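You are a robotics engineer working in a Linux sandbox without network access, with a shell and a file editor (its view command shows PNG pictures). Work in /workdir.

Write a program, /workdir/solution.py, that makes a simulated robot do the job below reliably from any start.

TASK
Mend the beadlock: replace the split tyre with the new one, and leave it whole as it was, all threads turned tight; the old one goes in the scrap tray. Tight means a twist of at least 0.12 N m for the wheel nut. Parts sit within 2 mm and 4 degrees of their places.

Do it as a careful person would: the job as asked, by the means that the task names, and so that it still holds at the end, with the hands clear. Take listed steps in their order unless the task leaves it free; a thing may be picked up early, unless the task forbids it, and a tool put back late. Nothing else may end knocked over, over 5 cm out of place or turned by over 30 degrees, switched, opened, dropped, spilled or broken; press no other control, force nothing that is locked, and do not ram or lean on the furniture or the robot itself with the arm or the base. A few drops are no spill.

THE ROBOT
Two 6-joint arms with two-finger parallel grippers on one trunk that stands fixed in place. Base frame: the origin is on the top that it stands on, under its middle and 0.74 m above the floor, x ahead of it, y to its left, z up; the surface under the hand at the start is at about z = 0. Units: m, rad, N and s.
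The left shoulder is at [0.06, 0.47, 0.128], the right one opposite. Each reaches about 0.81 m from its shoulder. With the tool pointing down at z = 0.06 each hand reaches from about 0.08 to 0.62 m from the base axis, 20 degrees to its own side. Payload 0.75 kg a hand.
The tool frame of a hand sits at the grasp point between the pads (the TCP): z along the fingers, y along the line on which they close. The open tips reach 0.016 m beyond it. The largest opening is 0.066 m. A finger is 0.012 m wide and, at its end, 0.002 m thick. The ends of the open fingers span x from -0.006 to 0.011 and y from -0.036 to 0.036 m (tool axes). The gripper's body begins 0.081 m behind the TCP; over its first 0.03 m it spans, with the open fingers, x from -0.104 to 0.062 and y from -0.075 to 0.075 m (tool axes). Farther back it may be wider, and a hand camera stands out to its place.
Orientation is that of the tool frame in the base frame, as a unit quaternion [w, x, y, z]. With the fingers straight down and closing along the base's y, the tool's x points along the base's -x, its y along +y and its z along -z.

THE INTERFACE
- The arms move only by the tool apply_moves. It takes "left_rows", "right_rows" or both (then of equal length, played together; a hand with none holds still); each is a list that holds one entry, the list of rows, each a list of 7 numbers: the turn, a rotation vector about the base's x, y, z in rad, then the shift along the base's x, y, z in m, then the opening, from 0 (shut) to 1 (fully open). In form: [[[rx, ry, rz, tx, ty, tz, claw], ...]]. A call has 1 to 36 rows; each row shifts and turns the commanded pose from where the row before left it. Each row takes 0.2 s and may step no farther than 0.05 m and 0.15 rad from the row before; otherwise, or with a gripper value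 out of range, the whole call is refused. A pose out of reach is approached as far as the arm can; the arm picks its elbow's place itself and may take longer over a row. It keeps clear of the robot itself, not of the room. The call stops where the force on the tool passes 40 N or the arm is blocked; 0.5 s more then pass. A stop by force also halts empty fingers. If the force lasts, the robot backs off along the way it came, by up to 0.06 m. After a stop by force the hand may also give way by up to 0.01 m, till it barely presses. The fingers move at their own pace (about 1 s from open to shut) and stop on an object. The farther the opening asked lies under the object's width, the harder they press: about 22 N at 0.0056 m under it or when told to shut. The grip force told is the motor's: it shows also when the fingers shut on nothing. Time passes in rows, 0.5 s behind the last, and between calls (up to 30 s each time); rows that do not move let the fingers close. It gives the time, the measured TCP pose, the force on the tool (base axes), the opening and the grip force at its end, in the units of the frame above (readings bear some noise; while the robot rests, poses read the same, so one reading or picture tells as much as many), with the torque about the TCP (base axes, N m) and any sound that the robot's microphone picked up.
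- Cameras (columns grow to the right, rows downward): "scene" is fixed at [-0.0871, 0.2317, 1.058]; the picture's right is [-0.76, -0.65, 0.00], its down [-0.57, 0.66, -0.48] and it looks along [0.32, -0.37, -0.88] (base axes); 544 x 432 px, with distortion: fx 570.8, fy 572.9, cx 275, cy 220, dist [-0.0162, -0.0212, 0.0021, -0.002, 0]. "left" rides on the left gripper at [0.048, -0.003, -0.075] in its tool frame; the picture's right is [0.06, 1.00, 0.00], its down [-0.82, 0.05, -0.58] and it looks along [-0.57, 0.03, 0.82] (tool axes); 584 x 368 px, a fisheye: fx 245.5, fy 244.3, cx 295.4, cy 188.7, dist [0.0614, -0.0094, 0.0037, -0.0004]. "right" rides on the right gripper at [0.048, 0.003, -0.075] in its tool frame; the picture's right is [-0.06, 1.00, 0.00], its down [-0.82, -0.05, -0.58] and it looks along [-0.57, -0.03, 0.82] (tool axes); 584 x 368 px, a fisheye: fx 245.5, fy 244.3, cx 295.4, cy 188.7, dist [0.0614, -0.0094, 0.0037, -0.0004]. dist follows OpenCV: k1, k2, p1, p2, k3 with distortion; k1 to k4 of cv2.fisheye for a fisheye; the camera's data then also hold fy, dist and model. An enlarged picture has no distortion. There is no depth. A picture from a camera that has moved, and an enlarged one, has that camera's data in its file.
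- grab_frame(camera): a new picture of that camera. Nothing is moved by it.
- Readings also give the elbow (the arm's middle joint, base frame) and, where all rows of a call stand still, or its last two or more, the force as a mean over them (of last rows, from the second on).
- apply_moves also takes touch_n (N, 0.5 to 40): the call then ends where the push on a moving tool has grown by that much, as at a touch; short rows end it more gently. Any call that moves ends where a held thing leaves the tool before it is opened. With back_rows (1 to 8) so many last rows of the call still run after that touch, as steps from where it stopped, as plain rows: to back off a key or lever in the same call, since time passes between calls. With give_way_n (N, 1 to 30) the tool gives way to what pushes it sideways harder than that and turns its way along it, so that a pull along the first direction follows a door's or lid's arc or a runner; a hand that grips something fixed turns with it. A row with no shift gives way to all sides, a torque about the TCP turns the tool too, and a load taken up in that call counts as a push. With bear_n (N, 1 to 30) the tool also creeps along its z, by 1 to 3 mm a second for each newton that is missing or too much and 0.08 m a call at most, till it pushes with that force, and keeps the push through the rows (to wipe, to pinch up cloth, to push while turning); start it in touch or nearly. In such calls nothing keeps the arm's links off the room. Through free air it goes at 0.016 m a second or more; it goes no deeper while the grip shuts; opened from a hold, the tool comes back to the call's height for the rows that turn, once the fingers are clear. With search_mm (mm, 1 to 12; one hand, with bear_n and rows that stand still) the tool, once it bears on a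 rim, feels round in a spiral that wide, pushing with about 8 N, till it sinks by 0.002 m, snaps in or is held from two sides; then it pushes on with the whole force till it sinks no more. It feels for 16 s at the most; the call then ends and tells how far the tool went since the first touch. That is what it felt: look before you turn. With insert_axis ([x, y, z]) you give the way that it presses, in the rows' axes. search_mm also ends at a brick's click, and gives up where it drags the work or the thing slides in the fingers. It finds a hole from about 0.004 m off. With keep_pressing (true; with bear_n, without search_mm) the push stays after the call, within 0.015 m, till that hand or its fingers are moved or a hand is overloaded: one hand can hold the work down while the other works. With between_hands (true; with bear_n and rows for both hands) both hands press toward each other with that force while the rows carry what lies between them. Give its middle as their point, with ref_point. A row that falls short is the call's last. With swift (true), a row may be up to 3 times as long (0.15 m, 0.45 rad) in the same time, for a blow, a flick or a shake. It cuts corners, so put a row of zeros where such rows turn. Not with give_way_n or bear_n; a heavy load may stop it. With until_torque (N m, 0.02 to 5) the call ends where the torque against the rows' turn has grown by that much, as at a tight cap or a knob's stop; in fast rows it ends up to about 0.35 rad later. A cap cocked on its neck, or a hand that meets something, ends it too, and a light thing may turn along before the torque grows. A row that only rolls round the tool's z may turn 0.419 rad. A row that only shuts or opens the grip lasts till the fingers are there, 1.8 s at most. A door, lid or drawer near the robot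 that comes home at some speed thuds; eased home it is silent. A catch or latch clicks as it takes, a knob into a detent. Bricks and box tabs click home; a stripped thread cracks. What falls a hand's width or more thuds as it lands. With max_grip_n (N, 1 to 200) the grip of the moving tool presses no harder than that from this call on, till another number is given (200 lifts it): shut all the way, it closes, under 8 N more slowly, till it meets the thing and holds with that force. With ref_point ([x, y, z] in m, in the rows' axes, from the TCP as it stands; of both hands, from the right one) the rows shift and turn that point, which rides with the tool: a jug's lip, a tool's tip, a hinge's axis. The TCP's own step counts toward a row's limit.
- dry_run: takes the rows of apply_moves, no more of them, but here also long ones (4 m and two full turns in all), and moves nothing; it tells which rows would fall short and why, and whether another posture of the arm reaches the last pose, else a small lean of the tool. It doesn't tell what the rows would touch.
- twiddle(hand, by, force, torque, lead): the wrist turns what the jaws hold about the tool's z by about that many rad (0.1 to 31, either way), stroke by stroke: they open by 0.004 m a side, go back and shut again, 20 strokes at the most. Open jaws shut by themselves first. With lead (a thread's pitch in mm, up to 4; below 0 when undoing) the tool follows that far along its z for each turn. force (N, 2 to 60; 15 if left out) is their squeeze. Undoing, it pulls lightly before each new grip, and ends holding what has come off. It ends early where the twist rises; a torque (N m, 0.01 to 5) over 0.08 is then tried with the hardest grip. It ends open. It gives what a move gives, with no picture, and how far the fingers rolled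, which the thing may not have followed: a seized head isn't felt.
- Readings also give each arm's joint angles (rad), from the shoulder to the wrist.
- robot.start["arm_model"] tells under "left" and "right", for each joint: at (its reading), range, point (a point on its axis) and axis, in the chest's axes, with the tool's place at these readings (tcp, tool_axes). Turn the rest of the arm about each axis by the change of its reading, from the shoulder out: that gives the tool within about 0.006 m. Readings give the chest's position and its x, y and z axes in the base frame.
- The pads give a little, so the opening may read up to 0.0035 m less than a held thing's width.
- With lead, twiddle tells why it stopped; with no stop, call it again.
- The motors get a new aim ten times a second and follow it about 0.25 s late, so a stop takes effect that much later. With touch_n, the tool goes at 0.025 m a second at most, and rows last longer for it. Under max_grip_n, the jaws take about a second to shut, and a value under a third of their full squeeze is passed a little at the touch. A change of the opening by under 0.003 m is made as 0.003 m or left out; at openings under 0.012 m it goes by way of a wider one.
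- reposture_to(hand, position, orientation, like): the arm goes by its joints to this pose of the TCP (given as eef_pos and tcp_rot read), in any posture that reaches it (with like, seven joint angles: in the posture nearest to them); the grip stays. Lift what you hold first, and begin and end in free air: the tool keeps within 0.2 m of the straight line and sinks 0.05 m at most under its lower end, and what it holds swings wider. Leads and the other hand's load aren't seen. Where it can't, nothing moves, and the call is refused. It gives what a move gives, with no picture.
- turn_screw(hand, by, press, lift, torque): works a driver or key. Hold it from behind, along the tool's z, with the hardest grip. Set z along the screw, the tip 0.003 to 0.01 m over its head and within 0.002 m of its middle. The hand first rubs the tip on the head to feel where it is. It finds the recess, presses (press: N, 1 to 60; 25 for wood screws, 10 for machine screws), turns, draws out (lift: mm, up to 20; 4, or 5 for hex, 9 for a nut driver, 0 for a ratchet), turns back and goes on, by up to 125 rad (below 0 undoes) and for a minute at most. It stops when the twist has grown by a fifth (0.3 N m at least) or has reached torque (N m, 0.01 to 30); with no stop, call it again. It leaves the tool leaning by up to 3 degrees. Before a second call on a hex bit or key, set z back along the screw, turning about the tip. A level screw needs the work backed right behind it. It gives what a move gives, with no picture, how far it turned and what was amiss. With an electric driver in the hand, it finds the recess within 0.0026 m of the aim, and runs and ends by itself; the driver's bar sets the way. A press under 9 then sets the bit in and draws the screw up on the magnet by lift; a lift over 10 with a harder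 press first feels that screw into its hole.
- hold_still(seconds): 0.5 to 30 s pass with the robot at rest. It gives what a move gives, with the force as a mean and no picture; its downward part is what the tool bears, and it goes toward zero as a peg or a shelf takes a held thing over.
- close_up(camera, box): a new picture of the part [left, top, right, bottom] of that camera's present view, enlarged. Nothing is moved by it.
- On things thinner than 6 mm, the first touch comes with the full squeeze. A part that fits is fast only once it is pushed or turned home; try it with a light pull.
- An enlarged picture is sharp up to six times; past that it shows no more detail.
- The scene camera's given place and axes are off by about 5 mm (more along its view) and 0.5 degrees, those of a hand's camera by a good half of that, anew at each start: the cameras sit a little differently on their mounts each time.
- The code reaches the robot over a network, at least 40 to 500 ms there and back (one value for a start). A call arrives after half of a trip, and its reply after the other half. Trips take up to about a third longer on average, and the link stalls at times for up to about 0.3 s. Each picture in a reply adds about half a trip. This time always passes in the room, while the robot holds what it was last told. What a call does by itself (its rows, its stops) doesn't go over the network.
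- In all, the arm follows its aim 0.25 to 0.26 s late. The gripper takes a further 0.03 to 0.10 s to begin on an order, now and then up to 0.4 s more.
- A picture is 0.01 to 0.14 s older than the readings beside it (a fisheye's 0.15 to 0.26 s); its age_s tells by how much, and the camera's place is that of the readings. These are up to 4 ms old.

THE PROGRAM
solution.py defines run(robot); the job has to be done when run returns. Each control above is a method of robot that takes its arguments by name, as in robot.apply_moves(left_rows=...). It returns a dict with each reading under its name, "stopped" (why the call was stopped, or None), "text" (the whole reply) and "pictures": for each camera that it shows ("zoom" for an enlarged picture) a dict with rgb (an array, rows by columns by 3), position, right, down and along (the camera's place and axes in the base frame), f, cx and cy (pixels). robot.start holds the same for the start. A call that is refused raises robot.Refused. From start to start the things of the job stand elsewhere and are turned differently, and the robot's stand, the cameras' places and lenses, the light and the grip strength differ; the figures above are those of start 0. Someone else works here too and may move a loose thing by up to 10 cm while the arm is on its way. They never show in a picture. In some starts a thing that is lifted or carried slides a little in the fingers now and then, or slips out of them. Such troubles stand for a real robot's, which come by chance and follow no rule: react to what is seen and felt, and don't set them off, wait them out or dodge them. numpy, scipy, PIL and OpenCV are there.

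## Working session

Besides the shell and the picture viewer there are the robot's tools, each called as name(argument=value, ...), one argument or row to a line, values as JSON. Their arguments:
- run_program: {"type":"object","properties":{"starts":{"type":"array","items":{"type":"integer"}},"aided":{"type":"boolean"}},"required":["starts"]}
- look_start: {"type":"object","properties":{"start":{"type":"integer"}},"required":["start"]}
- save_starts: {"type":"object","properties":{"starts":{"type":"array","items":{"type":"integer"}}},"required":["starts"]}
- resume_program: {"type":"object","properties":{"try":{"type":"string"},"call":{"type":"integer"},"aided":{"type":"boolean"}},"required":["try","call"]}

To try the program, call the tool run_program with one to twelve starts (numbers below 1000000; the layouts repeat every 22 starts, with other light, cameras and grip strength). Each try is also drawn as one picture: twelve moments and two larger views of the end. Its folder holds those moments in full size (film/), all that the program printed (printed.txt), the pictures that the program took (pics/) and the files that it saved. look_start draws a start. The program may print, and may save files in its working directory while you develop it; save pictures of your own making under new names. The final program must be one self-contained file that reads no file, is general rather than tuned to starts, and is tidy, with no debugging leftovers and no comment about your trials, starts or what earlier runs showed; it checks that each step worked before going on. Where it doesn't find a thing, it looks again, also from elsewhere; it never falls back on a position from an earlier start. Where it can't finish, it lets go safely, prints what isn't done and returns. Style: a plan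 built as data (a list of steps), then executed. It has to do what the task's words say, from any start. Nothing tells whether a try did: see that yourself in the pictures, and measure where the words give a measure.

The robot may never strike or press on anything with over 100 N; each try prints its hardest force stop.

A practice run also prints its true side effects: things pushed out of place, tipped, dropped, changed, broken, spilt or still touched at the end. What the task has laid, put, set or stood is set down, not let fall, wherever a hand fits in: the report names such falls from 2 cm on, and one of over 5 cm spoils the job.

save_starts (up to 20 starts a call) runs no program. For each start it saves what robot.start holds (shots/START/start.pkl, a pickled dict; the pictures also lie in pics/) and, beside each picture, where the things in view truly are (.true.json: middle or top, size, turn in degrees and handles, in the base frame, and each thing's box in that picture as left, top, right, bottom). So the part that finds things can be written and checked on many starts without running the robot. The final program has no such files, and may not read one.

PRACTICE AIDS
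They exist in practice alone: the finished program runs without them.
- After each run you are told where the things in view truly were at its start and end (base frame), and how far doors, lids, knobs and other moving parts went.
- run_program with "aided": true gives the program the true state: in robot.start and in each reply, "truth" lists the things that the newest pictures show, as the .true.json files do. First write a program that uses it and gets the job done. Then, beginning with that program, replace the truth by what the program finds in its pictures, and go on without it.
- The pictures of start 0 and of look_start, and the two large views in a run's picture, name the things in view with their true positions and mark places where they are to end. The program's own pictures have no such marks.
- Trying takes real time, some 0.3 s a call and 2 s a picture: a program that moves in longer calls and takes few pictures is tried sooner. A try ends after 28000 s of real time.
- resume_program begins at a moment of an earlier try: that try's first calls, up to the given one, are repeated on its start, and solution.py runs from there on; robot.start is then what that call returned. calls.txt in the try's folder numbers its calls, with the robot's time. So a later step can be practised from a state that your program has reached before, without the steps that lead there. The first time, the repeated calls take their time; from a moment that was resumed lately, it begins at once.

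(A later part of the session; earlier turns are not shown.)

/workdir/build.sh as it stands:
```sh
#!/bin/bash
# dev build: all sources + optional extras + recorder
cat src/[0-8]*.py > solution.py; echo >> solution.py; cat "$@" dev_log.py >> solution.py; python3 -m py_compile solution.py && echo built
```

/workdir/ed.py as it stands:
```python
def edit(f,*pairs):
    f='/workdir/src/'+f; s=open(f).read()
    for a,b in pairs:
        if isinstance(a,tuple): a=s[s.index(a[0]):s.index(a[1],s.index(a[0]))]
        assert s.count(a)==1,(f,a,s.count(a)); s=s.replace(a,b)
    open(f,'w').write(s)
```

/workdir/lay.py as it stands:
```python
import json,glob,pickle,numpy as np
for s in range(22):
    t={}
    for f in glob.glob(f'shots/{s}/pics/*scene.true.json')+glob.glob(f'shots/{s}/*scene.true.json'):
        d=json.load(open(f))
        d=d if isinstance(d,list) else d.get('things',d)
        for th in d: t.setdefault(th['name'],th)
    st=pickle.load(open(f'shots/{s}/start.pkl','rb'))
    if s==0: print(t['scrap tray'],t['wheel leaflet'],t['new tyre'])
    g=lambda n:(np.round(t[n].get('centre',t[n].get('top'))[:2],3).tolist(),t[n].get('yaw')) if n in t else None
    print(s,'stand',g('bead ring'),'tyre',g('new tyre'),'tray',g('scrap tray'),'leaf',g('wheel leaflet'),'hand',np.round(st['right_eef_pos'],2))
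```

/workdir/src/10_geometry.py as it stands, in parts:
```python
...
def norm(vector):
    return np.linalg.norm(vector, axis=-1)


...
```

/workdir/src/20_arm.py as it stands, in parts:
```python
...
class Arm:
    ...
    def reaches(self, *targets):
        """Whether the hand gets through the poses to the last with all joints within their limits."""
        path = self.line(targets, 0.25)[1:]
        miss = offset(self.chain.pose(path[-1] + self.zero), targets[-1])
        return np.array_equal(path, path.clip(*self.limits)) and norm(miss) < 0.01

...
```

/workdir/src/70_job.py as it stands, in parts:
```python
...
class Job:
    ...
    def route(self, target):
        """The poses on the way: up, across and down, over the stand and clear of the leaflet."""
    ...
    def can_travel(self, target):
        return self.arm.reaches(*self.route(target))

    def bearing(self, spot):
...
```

```bash
cd /workdir; sed -n 301,600p src/70_job.py; cat dev_log.py dev_fall.py exp_j.py tmp/seed.py
```

```text
        target = self.gripping(part, yaw)
        self.go(shifted(target, UP * (self.arm.pose[2, 3] - target[2, 3])), shifted(target, UP * MM), speed=0.06)
        for _ in range(3):
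            self.arm.settle(self.gripping(part, yaw), 0.6 * MM, 3)
            require(self.see(part, *UPRIGHT), f"the {part.name} isn't between the fingers")
            if norm(offset(self.arm.pose, self.gripping(part, yaw))[:3]) < 1.1 * MM:
                break
        self.shut_on(part, part.width)

    def fetch(self, part):
        """Take the part from wherever it lies, and lift it."""
        if self.held and self.see(part, *IN_HAND):
            return
        self.put_away()
        yaw = self.locate(part)
        if part is FACE:
            spokes = spoke_angle(self.picture, self.places[FACE], self.bodies(FACE))
            self.spokes_found = spokes if self.spokes_found is None else self.spokes_found
            self.spokes_held = spokes - yaw
        if part is NUT and self.mounted(NUT):
            self.unscrew()
        else:
            self.grasp_upright(part, yaw)
        self.take_up(part)
        self.check_hold()

    def let_go(self, spot):
        """Open the fingers round the part that now stands on the spot, and draw them up and off it."""
        part, self.held = self.held, None
        self.places[part] = frame(spot)
        self.arm.release()
        self.rise(self.hover_level(spot))

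    def set_down(self, spot, yaw):
        self.check_hold()
        self.go(self.bringing(spot + UP * 8 * MM, yaw), speed=0.06)
        self.go(self.bringing(spot - UP * PRESS, yaw), speed=0.02, learn=False)
        self.let_go(spot)

    def free_spot(self):
        """A bare spot for the held part: roomy for it and for the hand, within easy reach and near the stand."""
        part, cloud = self.held, self.obstacles(self.held)
        spots, room = Table.CELLS[::5, ::5].reshape(-1, 3), self.table.room()[::5, ::5].ravel()
        for thing, pose in self.places.items():
            if thing is not part:
                room = np.minimum(room, norm(spots[:, :2] - pose[:2, 3]) - thing.radius)
        reach = norm(spots - self.shoulder)
        cost = norm(spots - self.spot_of(STAND)) + 4 * np.maximum(65 * MM - room, 0) + 2 * np.maximum(0.27 - reach, 0)
        cost[(room < part.radius + 12 * MM) | (reach < 0.17) | (reach > 0.56)] = np.inf
        for index in np.flatnonzero(np.isfinite(cost)):
            gap = clearance(part.grasping(spots[index], 0), part.opening, cloud)
            cost[index] += 12 * max(28 * MM - gap, 0) if gap > 8 * MM else np.inf
        require(np.isfinite(cost).any(), "no bare spot on the table")
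        return spots[cost.argmin()]

    def park(self):
        """Stand the held part on a spot of the table that is still bare when the hand gets there."""
        for _ in range(4):
            spot = self.free_spot()
            self.travel(hand_down((*spot[:2], HOVER), 0))
            self.map_table()
            if self.table.room()[Table.cell_at(spot)] > self.held.radius + 8 * MM:
                return self.set_down(spot, 0)
        raise Setback("no spot on the table stays bare")

    # ------------------------------------------------------------ the nut's thread

    def nut_height(self):
        require(self.see(NUT, *UPRIGHT) and self.off_axis(self.spot_of(NUT)) < 5 * MM, "the nut isn't on the stud")
        return self.spot_of(NUT)[2]

    def take_nut(self, wrist):
        """Wind the open hand back to that wrist angle and grip the nut on the stud; returns the nut's height."""
        arm = self.arm
        arm.grip(NUT.opening)
        require(not arm.roll(wrist - arm.aim[5]), "the hand met something")
        for _ in range(3):
            height = self.nut_height()
            tips = height + (-2 * MM if height < NUT.seat + 3 * MM else NUT.tips)
            target = hand_down(self.on_axis(tips) + TIPS, yaw_of(arm.pose))
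            if norm(offset(arm.pose, target)[:3]) < 10 * MM:
                break
            self.go(target, speed=0.05)
        arm.settle(target, 0.5 * MM, 4)
        self.shut_on(NUT, NUT.width)
        return height

    def turn_nut(self, turn):
        """Turn the gripped nut along its thread; returns the twist that the wrist reads."""
        stopped = self.arm.roll(turn, -turn / (2 * np.pi) * PITCH)
        require(not stopped, stopped)
        return self.arm.reply["right_ft_torque"][2]

    def over_nut(self, wrist):
        spot = self.on_axis(TRAVEL)
        self.travel(hand_down(spot, self.bearing(spot) - wrist))

    # ------------------------------------------------------------ the steps

    def calibrate(self):
        """Find the stand, and calibrate the arm and the camera on it."""
        self.travel(hand_down((*VANTAGE_POINTS[0][:2], VANTAGE), 0))
        self.eye.learn_wood()
        self.eye.sight_fingers()
        for stand in self.search(STAND):
            fits = 0
            for shift, yaw in CALIBRATION_VIEWS:
                self.go(hand_down(stand[:3, 3] + shift, yaw))
                if not fits:
                    self.eye.sight_fingers()
                    stand = next((pose for _, pose in self.table.candidates(self.eye.frame(), STAND)), stand)
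                picture = self.eye.zoom(apply(stand, WHOLE_WHEEL.cloud()), 20)
                fit = fit_shape(picture, WHOLE_WHEEL, stand, (15, 15, 15, 4, 4, 6), 15 * MM if fits < 3 else 8 * MM)
                if fit:
                    stand, fits = self.eye.sight_stand(picture, fit.pose), fits + 1
                elif not fits:
                    break
            if fits >= 5:
                self.places[STAND] = stand
                self.places.update({part: frame(self.on_axis(part.seat)) for part in (OLD_TYRE, RING, FACE, NUT)})
                return
        raise Setback("the tyre stand isn't to be seen")

    def survey(self):
        """Map the table with the calibrated camera, and note where the new tyre and the tray lie."""
        self.table, found = Table(), {NEW_TYRE: [], TRAY: []}
        for count, (x, y, yaw) in enumerate(VANTAGE_POINTS):
            if count < 4 or not all(found.values()):
                self.travel(hand_down((x, y, VANTAGE), yaw))
                picture, bodies = self.map_table()
                for thing in found:
                    found[thing] += self.table.candidates(picture, thing, bodies)
        for thing in found:
            require(found[thing], f"the {thing.name} isn't to be seen")
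            self.places[thing] = min(found[thing], key=itemgetter(0))[1]
        self.table.leaflet_known = True

    def unscrew(self):
        """Turn the nut up the stud, stroke by stroke, till it comes along when the hand lifts."""
        self.over_nut(WRIST_END)
        for _ in range(16):
            height = self.take_nut(WRIST_END)
            self.turn_nut(-2 * WRIST_END)
            if height > NUT.seat + 5.5 * MM:
                height = self.nut_height()
                self.rise(self.arm.pose[2, 3] + 5 * MM, speed=0.02)
                if self.nut_height() > height + 2.5 * MM:
                    return
        raise Setback("the wheel nut doesn't come off")

    def set_aside(self, part):
        self.fetch(part)
        self.park()
        self.locate(part)

    def scrap(self, part):
        """Stand the part in the middle of the tray."""
        self.fetch(part)
        self.locate(TRAY)
        spot = self.spot_of(TRAY) * (1, 1, 0) + UP * Tray.FLOOR
        yaw = self.heading(spot, part)[0]
        self.travel(hand_down((*spot[:2], HOVER + TRAY.height), yaw))
        self.set_down(spot, yaw)
        self.locate(part)
        inside = apply(inverse(self.places[TRAY]), self.spot_of(part))
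        require((np.abs(inside[:2]) < TRAY.size / 2 - part.radius).all(), f"the {part.name} isn't in the tray")

    def start_on(self, part, yaw):
        """Line the held part up just over the drum or the stud, and work it on a little; tells if it went on."""
        over, inside = self.on_axis(part.entry + 3 * MM), self.on_axis(part.entry - 4.5 * MM)
        self.go(self.bringing(over, yaw), speed=0.04)
        for _ in range(3):
            self.arm.settle(self.bringing(over, yaw), 0.4 * MM, 3)
            self.check_hold()
            if self.off_axis(self.spot_of(part)) < part.play:
                break
        self.go(self.bringing(inside, yaw), speed=0.02, learn=False)
        for wriggles in range(4):
            if wriggles:
                stopped = self.arm.wriggle(self.bringing(inside - (self.spot_of(part) - inside) * (0.5, 0.5, 0), yaw))
                require(not stopped, stopped)
            self.check_hold()
            if self.spot_of(part)[2] < inside[2] + 1.9 * MM:
                return True
        return False

    def mount(self, part):
        """Put the part on the drum or the stud; the nut comes to rest on the thread's start."""
        self.fetch(part)
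        yaw = self.heading(self.on_axis(part.seat), part)[0]
        if part is FACE:
            yaw += wrap(self.spokes_found + FACE_DRAG - self.spokes_held - yaw, 60 * DEG)
        self.travel(self.bringing(self.on_axis(STAND.height + 14 * MM), yaw))
        self.check_hold()
        require(any(self.start_on(part, yaw) for _ in range(4)), f"the {part.name} doesn't go on")
        rest = self.on_axis(part.entry - 4 * MM if part is NUT else part.seat)
        self.go(self.bringing(rest - UP * PRESS, yaw), speed=0.02, learn=False)
        self.let_go(rest)
        self.locate(part)
        require(norm(self.spot_of(part) - rest) < 2.2 * MM, f"the {part.name} isn't on its seat")

    def tighten(self):
        """Run the nut down, then turn it in short steps till the twist stands well over the least asked."""
        self.over_nut(-WRIST_END)
        idle, twist, pushes = [], 0.0, 0
        for _ in range(24):
            if self.take_nut(-WRIST_END) > NUT.seat + 1.6 * MM:
                idle += [self.turn_nut(WRIST_END / 2) for _ in range(4)]
                continue
            twists, twist = [], 0.0
            while self.arm.aim[5] < WRIST_END and twist < WANTED_TWIST and sum(t > 0.08 for t in twists) < 7:
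                twists.append(self.turn_nut(0.25) - np.median(idle or [0.04]))
                twist = sum(twists[-3:]) / 3
            pushes += twist > 0.08
            if twist >= WANTED_TWIST or pushes >= 5:
                break
        self.arm.grip(NUT.opening)
        self.rise(TRAVEL)
        require(abs(self.nut_height() - NUT.seat) < 1.5 * MM, "the wheel nut isn't down on the face")
        require(twist > TIGHT + 0.015, "the wheel nut isn't tight")

    def put_away(self):
        """Set what is held on a free spot, as nearly upright as the hand can lean for it."""
        if self.held:
            part, spot, options = self.held, self.free_spot(), []
            for yaw, pitch in product(np.arange(-6, 6) * 30 * DEG, PITCHES):
                tool = hand_down((0, 0, 0), yaw, pitch)
                waist = tool @ self.grasp @ part.waist
                shift = spot - (*waist[:2, 3], part.lowest(waist))
                options.append((part.off_upright(waist) + 0.03 * abs(yaw), shifted(tool, shift)))
            tool = self.best_hand_pose(part, self.arm.width, options)
            self.travel(shifted(tool, UP * 25 * MM))
            self.arm.settle(shifted(tool, UP * 25 * MM), MM, 3)
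            self.go(shifted(tool, -UP * MM), speed=0.02, learn=False)
            self.let_go(spot)

    def withdraw(self):
        self.travel(hand_down((*VANTAGE_POINTS[0][:2], VANTAGE), 0))

    def recover(self):
        """After a setback: keep what is still in the fingers, else open them; and come up."""
        if self.held and self.arm.width < self.held.width - 5 * MM:
            spot = self.spot_of(self.held) * (1, 1, 0)
            self.places[self.held] = frame(self.on_axis(self.held.seat) if self.off_axis(spot) < 25 * MM else spot)
            self.held = None
        if not self.held:
            self.arm.release()
        self.arm.move(shifted(self.arm.pose, UP * max(0.0, TRAVEL - self.arm.pose[2, 3])), speed=0.05)


PLAN = [
    ("find the stand", Job.calibrate),
    ("find the new tyre and the tray", Job.survey),
    ("unscrew the wheel nut", Job.fetch, NUT),
    ("set the nut aside", Job.set_aside, NUT),
    ("set the face aside", Job.set_aside, FACE),
    ("set the bead ring aside", Job.set_aside, RING),
    ("put the split tyre in the scrap tray", Job.scrap, OLD_TYRE),
    ("put on the new tyre", Job.mount, NEW_TYRE),
    ("put on the bead ring", Job.mount, RING),
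    ("put on the face", Job.mount, FACE),
    ("put on the nut", Job.mount, NUT),
    ("turn the nut tight", Job.tighten),
]
CLOSING = [
    ("put away what is held", Job.put_away),
    ("take the hand clear", Job.withdraw),
]
GOES = 5


def attempt(job, title, step, *things):
    """Run a step till it has worked, a few times at the most."""
    for _ in range(GOES):
        try:
            step(job, *things)
            return True
        except (Setback, job.arm.robot.Refused) as trouble:
            print(f"{title}: {trouble}")
            job.recover()
    return False


def run(robot):
    job = Job(robot)
    left = list(PLAN)
    while left and attempt(job, *left[0]):
        left.pop(0)
    for step in CLOSING:
        attempt(job, *step)
    print("Not done: " + "; ".join(title for title, *_ in left) if left else "The beadlock is mended.")


# ---- development only: record every call
import pickle as _pickle, time as _time, sys as _sys, traceback as _tb, copy as _copy
np.set_printoptions(precision=4, suppress=True, linewidth=220)
class Recorder:
    def __init__(s, robot):
        s._r = robot; s.start = robot.start; s.Refused = robot.Refused; s.log = [('start', {}, robot.start)]; s.last_truth = robot.start.get('truth'); s.t = robot.start['time']; s.calls = 0
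    def __getattr__(s, name):
        fn = getattr(s._r, name)
        def call(**kw):
            r = fn(**kw); s.calls += 1; s.t = r.get('time', s.t); s.last_truth = r.get('truth', s.last_truth)
            k = dict(r)
            if k.get('pictures'): k['pictures'] = {n: dict(p, rgb=cv2.imencode('.png', p['rgb'])[1]) for n, p in k['pictures'].items()}
            s.log.append((name, kw, k))
            if r.get('stopped'): print('   !! call', s.calls, 'stopped:', r['stopped'])
            if r.get('sound'): print('   !! call', s.calls, 'sound:', r['sound'])
            return r
        return call
    def note(s, tag, **kw): s.log.append(('note', dict(tag=tag, **kw), {}))
    def save(s): _pickle.dump(s.log, open('log.pkl', 'wb'))
    def truth(s, name):
        for th in s.last_truth or []:
            if th['name'].endswith(name) and 'centre' in th: return th
    def n(s): return s.calls
_THINGS = lambda: {t.name: t for t in (NUT, FACE, RING, NEW_TYRE, OLD_TYRE, STAND, TRAY, POST, ARM_FOOT)}
def _state(job):
    a, e = job.arm, job.eye
    d = {k: v for k, v in job.__dict__.items() if k not in ('arm', 'eye', 'table', 'picture', 'places', 'held')}
    return _copy.deepcopy(dict(job=d, places={t.name: p for t, p in job.places.items()}, held=job.held and job.held.name, table=job.table.__dict__,
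        arm={k: v for k, v in a.__dict__.items() if k not in ('robot', 'chain', 'reply')}, eye={k: v for k, v in e.__dict__.items() if k not in ('robot', 'arm', 'wide')}))
def _spy(rec):
    g = globals(); adopt, fit0, attempt0, turn0 = Eye.adopt, fit_shape, attempt, Job.turn_nut
    def adopt1(self, data):
        p = adopt(self, data); rec.note('pic', n=rec.calls, pose=p.pose, tool=p.tool, width=p.width, cast=p.cast, joints=p.joints); rec.last_stand = None; return p
    def fit1(picture, thing, guess, doubt, reach, bodies=(), start=None):
        f = fit0(picture, thing, guess, doubt, reach, bodies, start)
        name = 'whole' if thing is WHOLE_WHEEL else thing.name
        rec.note('fit', n=rec.calls, pose=picture.pose, tool=picture.tool, thing=name, guess=guess, doubt=doubt, reach=reach, bodies=[(t.name, p) for t, p in bodies], fit=f.pose, count=f.count, share=f.share)
        if thing is STAND: rec.last_stand = f; rec.stand = guess; return f
        line = '  %4d %-10s n%3d %.2f at %s d%s tilt %.1f' % (rec.calls, name[:10], f.count, f.share, (f.pose[:3, 3] / MM).round(1), (offset(guess, f.pose)[:3] / MM).round(1), lean(f.pose) / DEG)
        if picture.tool is not None: line += ' hand %s w%.1f' % (((inverse(picture.tool) @ f.pose)[:3, 3] / MM).round(1), picture.width / MM)
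        s = rec.last_stand
        if s is not None: line += ' | fix %.2f rel %s' % (s.share, ((f.pose[:3, 3] - rec.stand[:3, 3]) / MM).round(1))
        t = rec.truth(name)
        if t: line += ' | true %s y%s t%s' % ((np.array(t['centre']) / MM - (0, 0, thing.height / 2 / MM)).round(0), t.get('yaw'), t.get('tilt'))
        print('  ' + ' '.join(line.split()).replace('[ ', '[').replace(' ]', ']')); return f
    def attempt1(job, title, *a):
        print('==', title, 'call', rec.calls, 't %.0f' % rec.t); rec.note('step', title=title, n=rec.calls, state=_state(job)); return attempt0(job, title, *a)
    def turn1(self, turn):
        t = turn0(self, turn); print('       turn %.2f q6 %.2f lag %.4f T %.2f w %.1f F %s' % (turn, self.arm.q[5], self.arm.aim[5] - self.arm.q[5], t, self.arm.width / MM, self.arm.reply['right_force'])); return t
    Eye.adopt, g['fit_shape'], g['attempt'], Job.turn_nut = adopt1, fit1, attempt1, turn1
def _resume(rec):
    now = rec.start; rec.start = SAVED['start']; rec.note('origin', start=SAVED['start']); st = SAVED['state']; init = Job.__init__
    def init1(job, robot):
        init(job, robot); T = _THINGS(); job.__dict__.update(st['job']); job.places = {T[n]: p for n, p in st['places'].items()}; job.held = T.get(st['held'])
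        job.table.__dict__.update(st['table']); job.arm.__dict__.update(st['arm']); job.eye.__dict__.update(st['eye'])
    Job.__init__ = init1; rec.calls = SAVED['n']
    if SAVED["title"] in [p[0] for p in PLAN]: PLAN[:] = PLAN[[p[0] for p in PLAN].index(SAVED["title"]):]
_run = globals().get('experiment', run)
def run(robot):
    rec = Recorder(robot); out = _sys.stdout; f = open('out.txt', 'w', buffering=1); _sys.stdout = f; _spy(rec)
    if 'SAVED' in globals(): _resume(rec)
    t0 = _time.process_time()
    try: _run(rec)
    except Exception: _tb.print_exc(file=f); _tb.print_exc(file=out)
    finally:
        print('cpu %.0f s' % (_time.process_time() - t0)); _sys.stdout = out; f.close(); rec.save()
        print('\n'.join(l.rstrip()[:160] for l in open('out.txt') if not l.startswith(('  ', '==')) or l.startswith('   !!')))

def _spy_fall(robot):
    def tr(part):
        t=robot.truth(part.name)
        return t and 'true %s t%s'%((np.array(t['centre'])/MM).round(),t['tilt'])
    study0,best0,climb0,put0,shut0=Job.study,Job.best_hand_pose,climb,Job.put_away,Job.shut_on
    def study(job,part,spot):
        p=study0(job,part,spot)
        print(' S %d study'%robot.n(),part.name,'at',(spot/MM).round(),'->',None if p is None else '%s t%.0f low %.1f'%((apply(p,UP*part.height/2)/MM).round(),tilt(p)/DEG,part.lowest(p@part.waist)/MM),tr(part)); return p
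    def best(job,part,width,options):
        t=best0(job,part,width,options); q=job.arm.line([t],0.25)[-1]
        print(' S %d hand'%robot.n(),(t[:3,3]/MM).round(),'yaw %.0f lean %.0f camera %s'%(yaw_of(t)/DEG,lean(t)/DEG,'up' if t[2,0]>0 else 'down'),'q',q.round(2),'low %.1f'%(apply(t,HAND_CORNERS)[:,2].min()/MM),'room %.1f'%(clearance(t,opening_for(width),job.obstacles(part),width)/MM), '' if not job.held else 'left %.0f'%(tilt(t@job.grasp)/DEG)); return t
    def climb1(score,seeds,shift,turn):
        s,p=climb0(score,seeds,shift,turn); print('   climb %d %.2f'%(robot.n(),s),(offset(seeds[0],p)[:3]/MM).round(1)); return s,p
    def shut(job,part,width):
        try: shut0(job,part,width)
        finally:
            if width!=part.width: print(' S shut %.1f of %.1f'%(job.arm.width/MM,width/MM))
    Job.study,Job.best_hand_pose,globals()['climb'],Job.shut_on=study,best,climb1,shut
    return tr
def experiment(robot):
    tr=_spy_fall(robot); job=Job(robot); rng=np.random.default_rng(SEED); arm=job.arm
    if job.table.bare.shape!=Table().bare.shape:
        job.table=Table()
        for x,y,yaw in VANTAGE_POINTS[:4]: job.travel(hand_down((x,y,VANTAGE),yaw)); job.map_table()
    job.table.leaflet_known=True
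    def aim(job,part,goal,rounds):
        job.locate(part); pose=job.places[part]; part.off_upright=lambda p:abs(tilt(p)-goal)
        try:
            for k in range(rounds):
                if k: pose=job.study(part,job.spot_of(part)+UP*part.level); job.places.pop(part)
                job.stand_up(part,pose)
        finally: del part.off_upright
    def drop(job,part,over_stand):
        job.fetch(part); way=around(12)[rng.integers(12)]
        if over_stand: job.travel(hand_down(job.on_axis(TRAVEL-0.02)+way*rng.uniform(0.002,0.015),0))
        else:
            try: job.travel(hand_down(job.free_spot()+UP*TRAVEL,0,rng.choice([-1,1])*rng.uniform(0.3,0.9)))
            except Setback: pass
        arm.grip(part.width+0.006); job.rise(TRAVEL); arm.grip(0); job.recover()
    for name,mode in CASES:
        part=globals()[name]; n=robot.n()
        try:
            if mode=='edge': aim(job,part,np.pi/2,1)
            elif mode=='flip': aim(job,part,np.pi,2)
            else: drop(job,part,mode=='stand')
        except Setback as e: print('mess failed',e); job.recover(); job.put_away()
        print('-- messed',name,mode)
        ok=attempt(job,'find '+part.name,Job.locate,part); print('R',part.name,mode,ok,tr(part),'calls',robot.n()-n)
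        if not ok: break
    attempt(job,'end',lambda j:None)
SEED=2; GOES=2
CASES=[('FACE','flip'),('FACE','stand'),('NUT','stand'),('RING','drop'),('NEW_TYRE','stand'),('FACE','drop')]
```

```bash
cd /workdir; cat ed.py; python3 - <<'E'
from ed import edit
edit('src/70_job.py',("""        return self.arm.reaches(*self.route(target))
""","""        return norm((target[:3, 3] - self.shoulder)[:2]) > 0.15 and self.arm.reaches(*self.route(target))
"""))
E
./build.sh; python3 lay.py | head -30
```

```text
def edit(f,*pairs):
    f='/workdir/src/'+f; s=open(f).read()
    for a,b in pairs:
        if isinstance(a,tuple): a=s[s.index(a[0]):s.index(a[1],s.index(a[0]))]
        assert s.count(a)==1,(f,a,s.count(a)); s=s.replace(a,b)
    open(f,'w').write(s)
built
{'name': 'scrap tray', 'top': [0.226, -0.016, 0.004], 'size': [0.114, 0.094], 'yaw': -92.0} {'name': 'wheel leaflet', 'centre': [0.602, -0.112, 0.133], 'size': [0.42, 0.193, 0.265], 'yaw': -92.0, 'tilt': 0, 'foot_top_z': [0.0, 0.265], 'box': [-2, 18, 237, 260]} {'name': 'new tyre', 'centre': [0.179, -0.24, 0.013], 'size': [0.057, 0.057, 0.026], 'yaw': -150.0, 'tilt': 0, 'foot_top_z': [0.0, 0.026], 'box': [312, 226, 340, 255]}
0 stand ([0.347, -0.15], -90.0) tyre ([0.179, -0.24], -150.0) tray ([0.226, -0.016], -92.0) leaf ([0.602, -0.112], -92.0) hand [ 0.3  -0.29  0.33]
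1 stand ([0.297, -0.2], -90.0) tyre ([0.403, -0.096], 144.0) tray ([0.219, -0.021], -119.0) leaf ([0.582, -0.205], -90.0) hand [ 0.37 -0.39  0.29]
2 stand ([0.347, -0.15], -90.0) tyre ([0.293, -0.037], -173.0) tray ([0.345, -0.325], -121.0) leaf ([0.59, -0.204], -101.0) hand [ 0.35 -0.36  0.26]
3 stand ([0.347, -0.15], -90.0) tyre ([0.396, -0.335], -3.0) tray ([0.253, -0.02], -74.0) leaf ([0.581, -0.168], -89.0) hand [ 0.32 -0.32  0.31]
4 stand ([0.247, -0.35], -90.0) tyre ([0.137, -0.279], 42.0) tray ([0.279, -0.128], -112.0) leaf ([0.449, -0.448], -94.0) hand [ 0.36 -0.38  0.3 ]
5 stand ([0.247, -0.2], -90.0) tyre ([0.315, -0.347], 38.0) tray ([0.311, -0.06], -119.0) leaf ([0.513, -0.249], -88.0) hand [ 0.28 -0.37  0.29]
6 stand ([0.247, -0.25], -90.0) tyre ([0.173, -0.377], -80.0) tray ([0.236, -0.077], -116.0) leaf ([0.457, -0.357], -82.0) hand [ 0.27 -0.42  0.29]
7 stand ([0.247, -0.2], -90.0) tyre ([0.126, -0.258], -153.0) tray ([0.189, 0.011], -88.0) leaf ([0.475, -0.311], -85.0) hand [ 0.34 -0.44  0.34]
8 stand ([0.197, -0.25], -90.0) tyre ([0.298, -0.266], -75.0) tray ([0.27, -0.045], -84.0) leaf ([0.46, -0.248], -89.0) hand [ 0.29 -0.37  0.29]
9 stand ([0.247, -0.2], -90.0) tyre ([0.237, -0.319], -6.0) tray ([0.26, -0.029], -97.0) leaf ([0.468, -0.297], -89.0) hand [ 0.33 -0.39  0.28]
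10 stand ([0.247, -0.2], -90.0) tyre ([0.244, -0.313], 40.0) tray ([0.209, -0.028], -101.0) leaf ([0.434, -0.193], -92.0) hand [ 0.28 -0.31  0.34]
11 stand ([0.347, -0.3], -90.0) tyre ([0.251, -0.26], -92.0) tray ([0.289, -0.118], -80.0) leaf ([0.545, -0.202], -84.0) hand [ 0.33 -0.37  0.3 ]
12 stand ([0.247, -0.2], -90.0) tyre ([0.229, -0.116], 167.0) tray ([0.166, 0.0], -95.0) leaf ([0.432, -0.24], -88.0) hand [ 0.33 -0.44  0.33]
13 stand ([0.347, -0.2], -90.0) tyre ([0.333, -0.334], -164.0) tray ([0.339, -0.039], -96.0) leaf None hand [ 0.29 -0.43  0.37]
14 stand ([0.197, -0.3], -90.0) tyre ([0.113, -0.281], 146.0) tray ([0.176, -0.11], -115.0) leaf ([0.411, -0.161], -83.0) hand [ 0.34 -0.44  0.26]
15 stand ([0.347, -0.2], -90.0) tyre ([0.209, -0.178], -12.0) tray ([0.319, -0.037], -58.0) leaf None hand [ 0.24 -0.34  0.38]
16 stand ([0.347, -0.2], -90.0) tyre ([0.352, -0.323], 139.0) tray ([0.237, -0.107], -91.0) leaf ([0.575, -0.146], -81.0) hand [ 0.39 -0.41  0.29]
17 stand ([0.347, -0.3], -90.0) tyre ([0.203, -0.33], -8.0) tray ([0.257, -0.125], -125.0) leaf None hand [ 0.32 -0.46  0.33]
18 stand ([0.197, -0.25], -90.0) tyre ([0.081, -0.323], -30.0) tray ([0.154, -0.073], -90.0) leaf ([0.417, -0.313], -102.0) hand [ 0.28 -0.31  0.34]
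19 stand ([0.347, -0.25], -90.0) tyre ([0.402, -0.348], 49.0) tray ([0.268, -0.07], -122.0) leaf None hand [ 0.33 -0.46  0.29]
20 stand ([0.197, -0.25], -90.0) tyre ([0.151, -0.351], -137.0) tray ([0.133, -0.11], -65.0) leaf ([0.442, -0.254], -101.0) hand [ 0.27 -0.37  0.3 ]
21 stand ([0.247, -0.25], -90.0) tyre ([0.248, -0.364], 105.0) tray ([0.133, -0.101], -72.0) leaf ([0.495, -0.307], -88.0) hand [ 0.29 -0.39  0.28]Traceback (most recent call last):
  File "<stdin>", line 2, in <module>
  File "/workdir/ed.py", line 2, in edit
    f='/workdir/src/'+f; s=open(f).read()
                           ~~~~^^^
FileNotFoundError: [Errno 2] No such file or directory: '/workdir/src/src/70_job.py'
```

run_program(
  starts=[22,24,25,40,42,31,37,39],
  aided=true,
)

```text
start 22: the program ran to its end; ended at 894 s after 458 calls; force stops 0; side effects: none; picture: runs/031_start22/film.png
truly, at the start (base frame, m): new tyre middle [0.179, -0.24, 0.013], turned -150.0 degrees; bead ring middle [0.347, -0.15, 0.069], turned -90.0 degrees; spoked wheel face middle [0.347, -0.15, 0.08], turned -90.0 degrees; wheel nut middle [0.347, -0.15, 0.094], turned -90.0 degrees; split tyre middle [0.347, -0.15, 0.052], turned -90.0 degrees; scrap tray top [0.226, -0.016, 0.004], turned -92.0 degrees; white plug middle [0.339, 0.429, 0.005], turned -90.0 degrees; blue plug middle [0.339, 0.371, 0.006], turned -90.0 degrees; blue lead middle [0.242, 0.345, 0.003]; blue plug middle [0.339, 0.319, 0.006], turned -90.0 degrees; red plug middle [0.339, 0.261, 0.006], turned -90.0 degrees; wiring chart middle [0.606, 0.48, 0.133], turned -90.0 degrees; red lead middle [0.242, 0.235, 0.003]; red plug middle [0.339, 0.209, 0.006], turned -90.0 degrees; wheel leaflet middle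 [0.602, -0.112, 0.133], turned -92.0 degrees; scrap tray middle [0.226, -0.016, 0.015], turned -92.0 degrees
truly, at the end (base frame, m): new tyre middle [0.347, -0.15, 0.052], turned -149.0 degrees; bead ring middle [0.347, -0.15, 0.069], turned -87.0 degrees; spoked wheel face middle [0.348, -0.15, 0.08], turned -90.0 degrees; wheel nut middle [0.347, -0.15, 0.094], turned -150.0 degrees; split tyre middle [0.227, -0.015, 0.017], turned -92.0 degrees; scrap tray top [0.226, -0.016, 0.004], turned -92.0 degrees; white plug middle [0.339, 0.429, 0.005], turned -90.0 degrees; blue plug middle [0.339, 0.371, 0.006], turned -90.0 degrees; blue lead middle [0.242, 0.345, 0.003]; blue plug middle [0.339, 0.319, 0.006], turned -90.0 degrees; scrap tray middle [0.226, -0.016, 0.015], turned -92.0 degrees; red plug middle [0.339, 0.261, 0.006], turned -90.0 degrees; wiring chart middle [0.606, 0.48, 0.133], turned -90.0 degrees; red lead middle [0.242, 0.235, 0.003]; red plug middle [0.339, 0.209, 0.006], turned -90.0 degrees
The beadlock is mended.
cpu 17 s

start 24: the program ran to its end; ended at 793 s after 441 calls; force stops 0; side effects: none; picture: runs/031_start24/film.png
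truly, at the start (base frame, m): new tyre middle [0.293, -0.037, 0.013], turned -173.0 degrees; bead ring middle [0.347, -0.15, 0.069], turned -90.0 degrees; spoked wheel face middle [0.347, -0.15, 0.08], turned -90.0 degrees; wheel nut middle [0.347, -0.15, 0.094], turned -90.0 degrees; split tyre middle [0.347, -0.15, 0.052], turned -90.0 degrees; scrap tray top [0.345, -0.325, 0.004], turned -121.0 degrees; white plug middle [0.339, 0.429, 0.005], turned -90.0 degrees; scrap tray middle [0.345, -0.325, 0.015], turned -121.0 degrees; blue plug middle [0.339, 0.371, 0.006], turned -90.0 degrees; blue lead middle [0.242, 0.345, 0.003]; blue plug middle [0.339, 0.319, 0.006], turned -90.0 degrees; red plug middle [0.339, 0.261, 0.006], turned -90.0 degrees; wiring chart middle [0.606, 0.48, 0.133], turned -90.0 degrees; wheel leaflet middle [0.59, -0.204, 0.133], turned -101.0 degrees; red lead middle [0.242, 0.235, 0.003]; red plug middle [0.339, 0.209, 0.006], turned -90.0 degrees
truly, at the end (base frame, m): new tyre middle [0.348, -0.15, 0.052], turned -173.0 degrees; bead ring middle [0.347, -0.15, 0.069], turned -92.0 degrees; spoked wheel face middle [0.347, -0.15, 0.08], turned -89.0 degrees; wheel nut middle [0.347, -0.15, 0.094], turned -157.0 degrees; split tyre middle [0.345, -0.325, 0.017], turned -88.0 degrees; scrap tray top [0.345, -0.325, 0.004], turned -121.0 degrees; white plug middle [0.339, 0.429, 0.005], turned -90.0 degrees; blue plug middle [0.339, 0.371, 0.006], turned -90.0 degrees; blue lead middle [0.242, 0.345, 0.003]; blue plug middle [0.339, 0.319, 0.006], turned -90.0 degrees; scrap tray middle [0.345, -0.325, 0.015], turned -121.0 degrees; red plug middle [0.339, 0.261, 0.006], turned -90.0 degrees; wiring chart middle [0.606, 0.48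, 0.133], turned -90.0 degrees; red lead middle [0.242, 0.235, 0.003]; red plug middle [0.339, 0.209, 0.006], turned -90.0 degrees
The beadlock is mended.
cpu 16 s

start 25: the program ran to its end; ended at 820 s after 424 calls; force stops 0; side effects: none; picture: runs/031_start25/film.png
truly, at the start (base frame, m): new tyre middle [0.395, -0.335, 0.013], turned -3.0 degrees; bead ring middle [0.347, -0.15, 0.069], turned -90.0 degrees; spoked wheel face middle [0.347, -0.15, 0.08], turned -90.0 degrees; wheel nut middle [0.347, -0.15, 0.094], turned -90.0 degrees; split tyre middle [0.347, -0.15, 0.052], turned -90.0 degrees; scrap tray top [0.253, -0.02, 0.004], turned -74.0 degrees; white plug middle [0.339, 0.429, 0.005], turned -90.0 degrees; blue plug middle [0.339, 0.371, 0.006], turned -90.0 degrees; blue lead middle [0.242, 0.345, 0.003]; blue plug middle [0.339, 0.319, 0.006], turned -90.0 degrees; red plug middle [0.339, 0.261, 0.006], turned -90.0 degrees; wiring chart middle [0.606, 0.48, 0.133], turned -90.0 degrees; red lead middle [0.242, 0.235, 0.003]; red plug middle [0.339, 0.209, 0.006], turned -90.0 degrees
truly, at the end (base frame, m): new tyre middle [0.347, -0.149, 0.052], turned -4.0 degrees; bead ring middle [0.347, -0.15, 0.069], turned -92.0 degrees; spoked wheel face middle [0.347, -0.15, 0.08], turned -91.0 degrees; wheel nut middle [0.347, -0.15, 0.094], turned -146.0 degrees; split tyre middle [0.253, -0.019, 0.017], turned -90.0 degrees; scrap tray top [0.253, -0.02, 0.004], turned -74.0 degrees; white plug middle [0.339, 0.429, 0.005], turned -90.0 degrees; blue plug middle [0.339, 0.371, 0.006], turned -90.0 degrees; blue lead middle [0.242, 0.345, 0.003]; blue plug middle [0.339, 0.319, 0.006], turned -90.0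 degrees; scrap tray middle [0.253, -0.02, 0.015], turned -74.0 degrees; red plug middle [0.339, 0.261, 0.006], turned -90.0 degrees; wiring chart middle [0.606, 0.48, 0.133], turned -90.0 degrees; red lead middle [0.242, 0.235, 0.003]; red plug middle [0.339, 0.209, 0.006], turned -90.0 degrees
The beadlock is mended.
cpu 16 s

start 40: the program ran to its end; ended at 830 s after 456 calls; force stops 0; side effects: none; picture: runs/031_start40/film.png
truly, at the start (base frame, m): new tyre middle [0.081, -0.323, 0.013], turned -30.0 degrees; bead ring middle [0.197, -0.25, 0.069], turned -90.0 degrees; spoked wheel face middle [0.197, -0.25, 0.08], turned -90.0 degrees; wheel nut middle [0.197, -0.25, 0.094], turned -90.0 degrees; split tyre middle [0.197, -0.25, 0.052], turned -90.0 degrees; scrap tray top [0.154, -0.073, 0.004], turned -90.0 degrees; wiring chart middle [0.456, 0.38, 0.133], turned -90.0 degrees; wheel leaflet middle [0.417, -0.313, 0.133], turned -102.0 degrees; white plug middle [0.189, 0.329, 0.005], turned -90.0 degrees; blue plug middle [0.189, 0.271, 0.006], turned -90.0 degrees; blue plug middle [0.189, 0.219, 0.006], turned -90.0 degrees
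truly, at the end (base frame, m): new tyre middle [0.198, -0.25, 0.052], turned -91.0 degrees; bead ring middle [0.197, -0.25, 0.069], turned -91.0 degrees; spoked wheel face middle [0.197, -0.251, 0.08], turned -90.0 degrees; wheel nut middle [0.197, -0.25, 0.094], turned -170.0 degrees; split tyre middle [0.152, -0.072, 0.017], turned -90.0 degrees; scrap tray top [0.154, -0.073, 0.004], turned -90.0 degrees; wiring chart middle [0.456, 0.38, 0.133], turned -90.0 degrees; scrap tray middle [0.154, -0.073, 0.015], turned -90.0 degrees; wheel leaflet middle [0.417, -0.313, 0.133], turned -102.0 degrees; white plug middle [0.189, 0.329, 0.005], turned -90.0 degrees; blue plug middle [0.189, 0.271, 0.006], turned -90.0 degrees; blue plug middle [0.189, 0.219, 0.006], turned -90.0 degrees; red plug middle [0.189, 0.109, 0.006], turned -90.0 degrees
The beadlock is mended.
cpu 21 s

start 42: the program ran to its end; ended at 521 s after 226 calls; force stops 0; side effects: none; picture: runs/031_start42/film.png
truly, at the start (base frame, m): new tyre middle [0.151, -0.351, 0.013], turned -137.0 degrees; bead ring middle [0.197, -0.25, 0.069], turned -90.0 degrees; spoked wheel face middle [0.197, -0.25, 0.08], turned -90.0 degrees; wheel nut middle [0.197, -0.25, 0.094], turned -90.0 degrees; split tyre middle [0.197, -0.25, 0.052], turned -90.0 degrees; scrap tray top [0.133, -0.11, 0.004], turned -65.0 degrees; wiring chart middle [0.456, 0.38, 0.133], turned -90.0 degrees; wheel leaflet middle [0.442, -0.254, 0.133], turned -101.0 degrees; white plug middle [0.189, 0.329, 0.005], turned -90.0 degrees; blue plug middle [0.189, 0.271, 0.006], turned -90.0 degrees; blue plug middle [0.189, 0.219, 0.006], turned -90.0 degrees; red plug middle [0.189, 0.161, 0.006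], turned -90.0 degrees
truly, at the end (base frame, m): new tyre middle [0.151, -0.351, 0.013], turned -137.0 degrees; bead ring middle [0.198, 0.04, 0.004], turned -89.0 degrees; spoked wheel face middle [0.257, -0.031, 0.007], turned -91.0 degrees; wheel nut middle [0.036, -0.207, 0.008], turned -95.0 degrees; split tyre middle [0.133, -0.11, 0.017], turned -89.0 degrees; scrap tray top [0.133, -0.11, 0.004], turned -65.0 degrees; wiring chart middle [0.456, 0.38, 0.133], turned -90.0 degrees; scrap tray middle [0.133, -0.11, 0.015], turned -65.0 degrees; white plug middle [0.189, 0.329, 0.005], turned -90.0 degrees; wheel leaflet middle [0.442, -0.254, 0.133], turned -101.0 degrees; blue plug middle [0.189, 0.271, 0.006], turned -90.0 degrees; blue plug middle [0.189, 0.219, 0.006], turned -90.0 degrees; red plug middle [0.189, 0.109, 0.006], turned -90.0 degrees; red lead middle [0.092, 0.135, 0.003]; red plug middle [0.189, 0.161, 0.006], turned -90.0 degrees
put on the new tyre: the arm fell short
put on the new tyre: the arm fell short
put on the new tyre: the arm fell short
put on the new tyre: the arm fell short
put on the new tyre: the arm fell short
Not done: put on the new tyre; put on the bead ring; put on the face; put on the nut; turn the nut tight
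cpu 11 s

start 31: the program ran to its end; ended at 892 s after 421 calls; force stops 0; side effects: none; picture: runs/031_start31/film.png
truly, at the start (base frame, m): new tyre middle [0.237, -0.319, 0.013], turned -6.0 degrees; bead ring middle [0.247, -0.2, 0.069], turned -90.0 degrees; spoked wheel face middle [0.247, -0.2, 0.08], turned -90.0 degrees; wheel nut middle [0.247, -0.2, 0.094], turned -90.0 degrees; split tyre middle [0.247, -0.2, 0.052], turned -90.0 degrees; scrap tray top [0.26, -0.029, 0.004], turned -97.0 degrees; wiring chart middle [0.506, 0.43, 0.133], turned -90.0 degrees; wheel leaflet middle [0.468, -0.297, 0.133], turned -89.0 degrees; white plug middle [0.239, 0.379, 0.005], turned -90.0 degrees; blue plug middle [0.239, 0.321, 0.006], turned -90.0 degrees; blue plug middle [0.239, 0.269, 0.006], turned -90.0 degrees; red plug middle [0.239, 0.211, 0.006], turned -90.0 degrees; blue lead middle [0.142, 0.295, 0.003]; red plug middle [0.239, 0.159, 0.006], turned -90.0 degrees
truly, at the end (base frame, m): new tyre middle [0.247, -0.199, 0.052], turned -7.0 degrees; bead ring middle [0.247, -0.199, 0.069], turned -95.0 degrees; spoked wheel face middle [0.247, -0.2, 0.08], turned -90.0 degrees; wheel nut middle [0.247, -0.2, 0.094], turned 162.0 degrees; split tyre middle [0.261, -0.028, 0.017], turned -90.0 degrees; scrap tray top [0.26, -0.029, 0.004], turned -97.0 degrees; wiring chart middle [0.506, 0.43, 0.133], turned -90.0 degrees; white plug middle [0.239, 0.379, 0.005], turned -90.0 degrees; blue plug middle [0.239, 0.321, 0.006], turned -90.0 degrees; blue plug middle [0.239, 0.269, 0.006], turned -90.0 degrees; scrap tray middle [0.26, -0.029, 0.015], turned -97.0 degrees; red plug middle [0.239, 0.211, 0.006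], turned -90.0 degrees; blue lead middle [0.142, 0.295, 0.003]; wheel leaflet middle [0.468, -0.297, 0.133], turned -89.0 degrees; red plug middle [0.239, 0.159, 0.006], turned -90.0 degrees
The beadlock is mended.
cpu 16 s

start 37: the program ran to its end; ended at 770 s after 408 calls; force stops 0; side effects: none; picture: runs/031_start37/film.png
truly, at the start (base frame, m): new tyre middle [0.209, -0.178, 0.013], turned -12.0 degrees; bead ring middle [0.347, -0.2, 0.069], turned -90.0 degrees; spoked wheel face middle [0.347, -0.2, 0.08], turned -90.0 degrees; wheel nut middle [0.347, -0.2, 0.094], turned -90.0 degrees; split tyre middle [0.347, -0.2, 0.052], turned -90.0 degrees; scrap tray top [0.319, -0.037, 0.004], turned -58.0 degrees; white plug middle [0.339, 0.379, 0.005], turned -90.0 degrees; blue plug middle [0.339, 0.321, 0.006], turned -90.0 degrees; blue lead middle [0.242, 0.295, 0.003]; blue plug middle [0.339, 0.269, 0.006], turned -90.0 degrees; wiring chart middle [0.606, 0.43, 0.133], turned -90.0 degrees; red plug middle [0.339, 0.211, 0.006], turned -90.0 degrees; red lead middle [0.242, 0.185, 0.003]; red plug middle [0.339, 0.159, 0.006], turned -90.0 degrees
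truly, at the end (base frame, m): new tyre middle [0.347, -0.199, 0.052], turned -13.0 degrees; bead ring middle [0.347, -0.2, 0.069], turned -92.0 degrees; spoked wheel face middle [0.348, -0.2, 0.08], turned -89.0 degrees; wheel nut middle [0.347, -0.2, 0.094], turned -137.0 degrees; split tyre middle [0.32, -0.036, 0.017], turned -90.0 degrees; scrap tray top [0.319, -0.037, 0.004], turned -58.0 degrees; white plug middle [0.339, 0.379, 0.005], turned -90.0 degrees; blue plug middle [0.339, 0.321, 0.006], turned -90.0 degrees; blue lead middle [0.242, 0.295, 0.003]; blue plug middle [0.339, 0.269, 0.006], turned -90.0 degrees; wiring chart middle [0.606, 0.43, 0.133], turned -90.0 degrees; scrap tray middle [0.319, -0.037, 0.015], turned -58.0 degrees; red plug middle [0.339, 0.211, 0.006], turned -90.0 degrees; red lead middle [0.242, 0.185, 0.003]; red plug middle [0.339, 0.159, 0.006], turned -90.0 degrees
The beadlock is mended.
cpu 17 s

start 39: the program ran to its end; ended at 891 s after 423 calls; force stops 0; side effects: none; picture: runs/031_start39/film.png
truly, at the start (base frame, m): new tyre middle [0.203, -0.33, 0.013], turned -8.0 degrees; bead ring middle [0.347, -0.3, 0.069], turned -90.0 degrees; spoked wheel face middle [0.347, -0.3, 0.08], turned -90.0 degrees; wheel nut middle [0.347, -0.3, 0.094], turned -90.0 degrees; split tyre middle [0.347, -0.3, 0.052], turned -90.0 degrees; scrap tray top [0.257, -0.125, 0.004], turned -125.0 degrees; white plug middle [0.339, 0.279, 0.005], turned -90.0 degrees; blue plug middle [0.339, 0.221, 0.006], turned -90.0 degrees; wiring chart middle [0.606, 0.33, 0.133], turned -90.0 degrees; scrap tray middle [0.257, -0.125, 0.015], turned -125.0 degrees; blue lead middle [0.242, 0.195, 0.003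]; blue plug middle [0.339, 0.169, 0.006], turned -90.0 degrees
truly, at the end (base frame, m): new tyre middle [0.347, -0.3, 0.052], turned -9.0 degrees; bead ring middle [0.347, -0.3, 0.069], turned -92.0 degrees; spoked wheel face middle [0.348, -0.3, 0.08], turned -90.0 degrees; wheel nut middle [0.347, -0.3, 0.094], turned -163.0 degrees; split tyre middle [0.257, -0.124, 0.017], turned -90.0 degrees; scrap tray top [0.257, -0.125, 0.004], turned -125.0 degrees; scrap tray middle [0.257, -0.125, 0.015], turned -125.0 degrees; white plug middle [0.339, 0.279, 0.005], turned -90.0 degrees; blue plug middle [0.339, 0.221, 0.006], turned -90.0 degrees; wiring chart middle [0.606, 0.33, 0.133], turned -90.0 degrees; red lead middle [0.242, 0.085, 0.003]; blue lead middle [0.242, 0.195, 0.003]; red plug middle [0.339, 0.059, 0.006], turned -90.0 degrees; blue plug middle [0.339, 0.169, 0.006], turned -90.0 degrees
The beadlock is mended.
cpu 17 s
```

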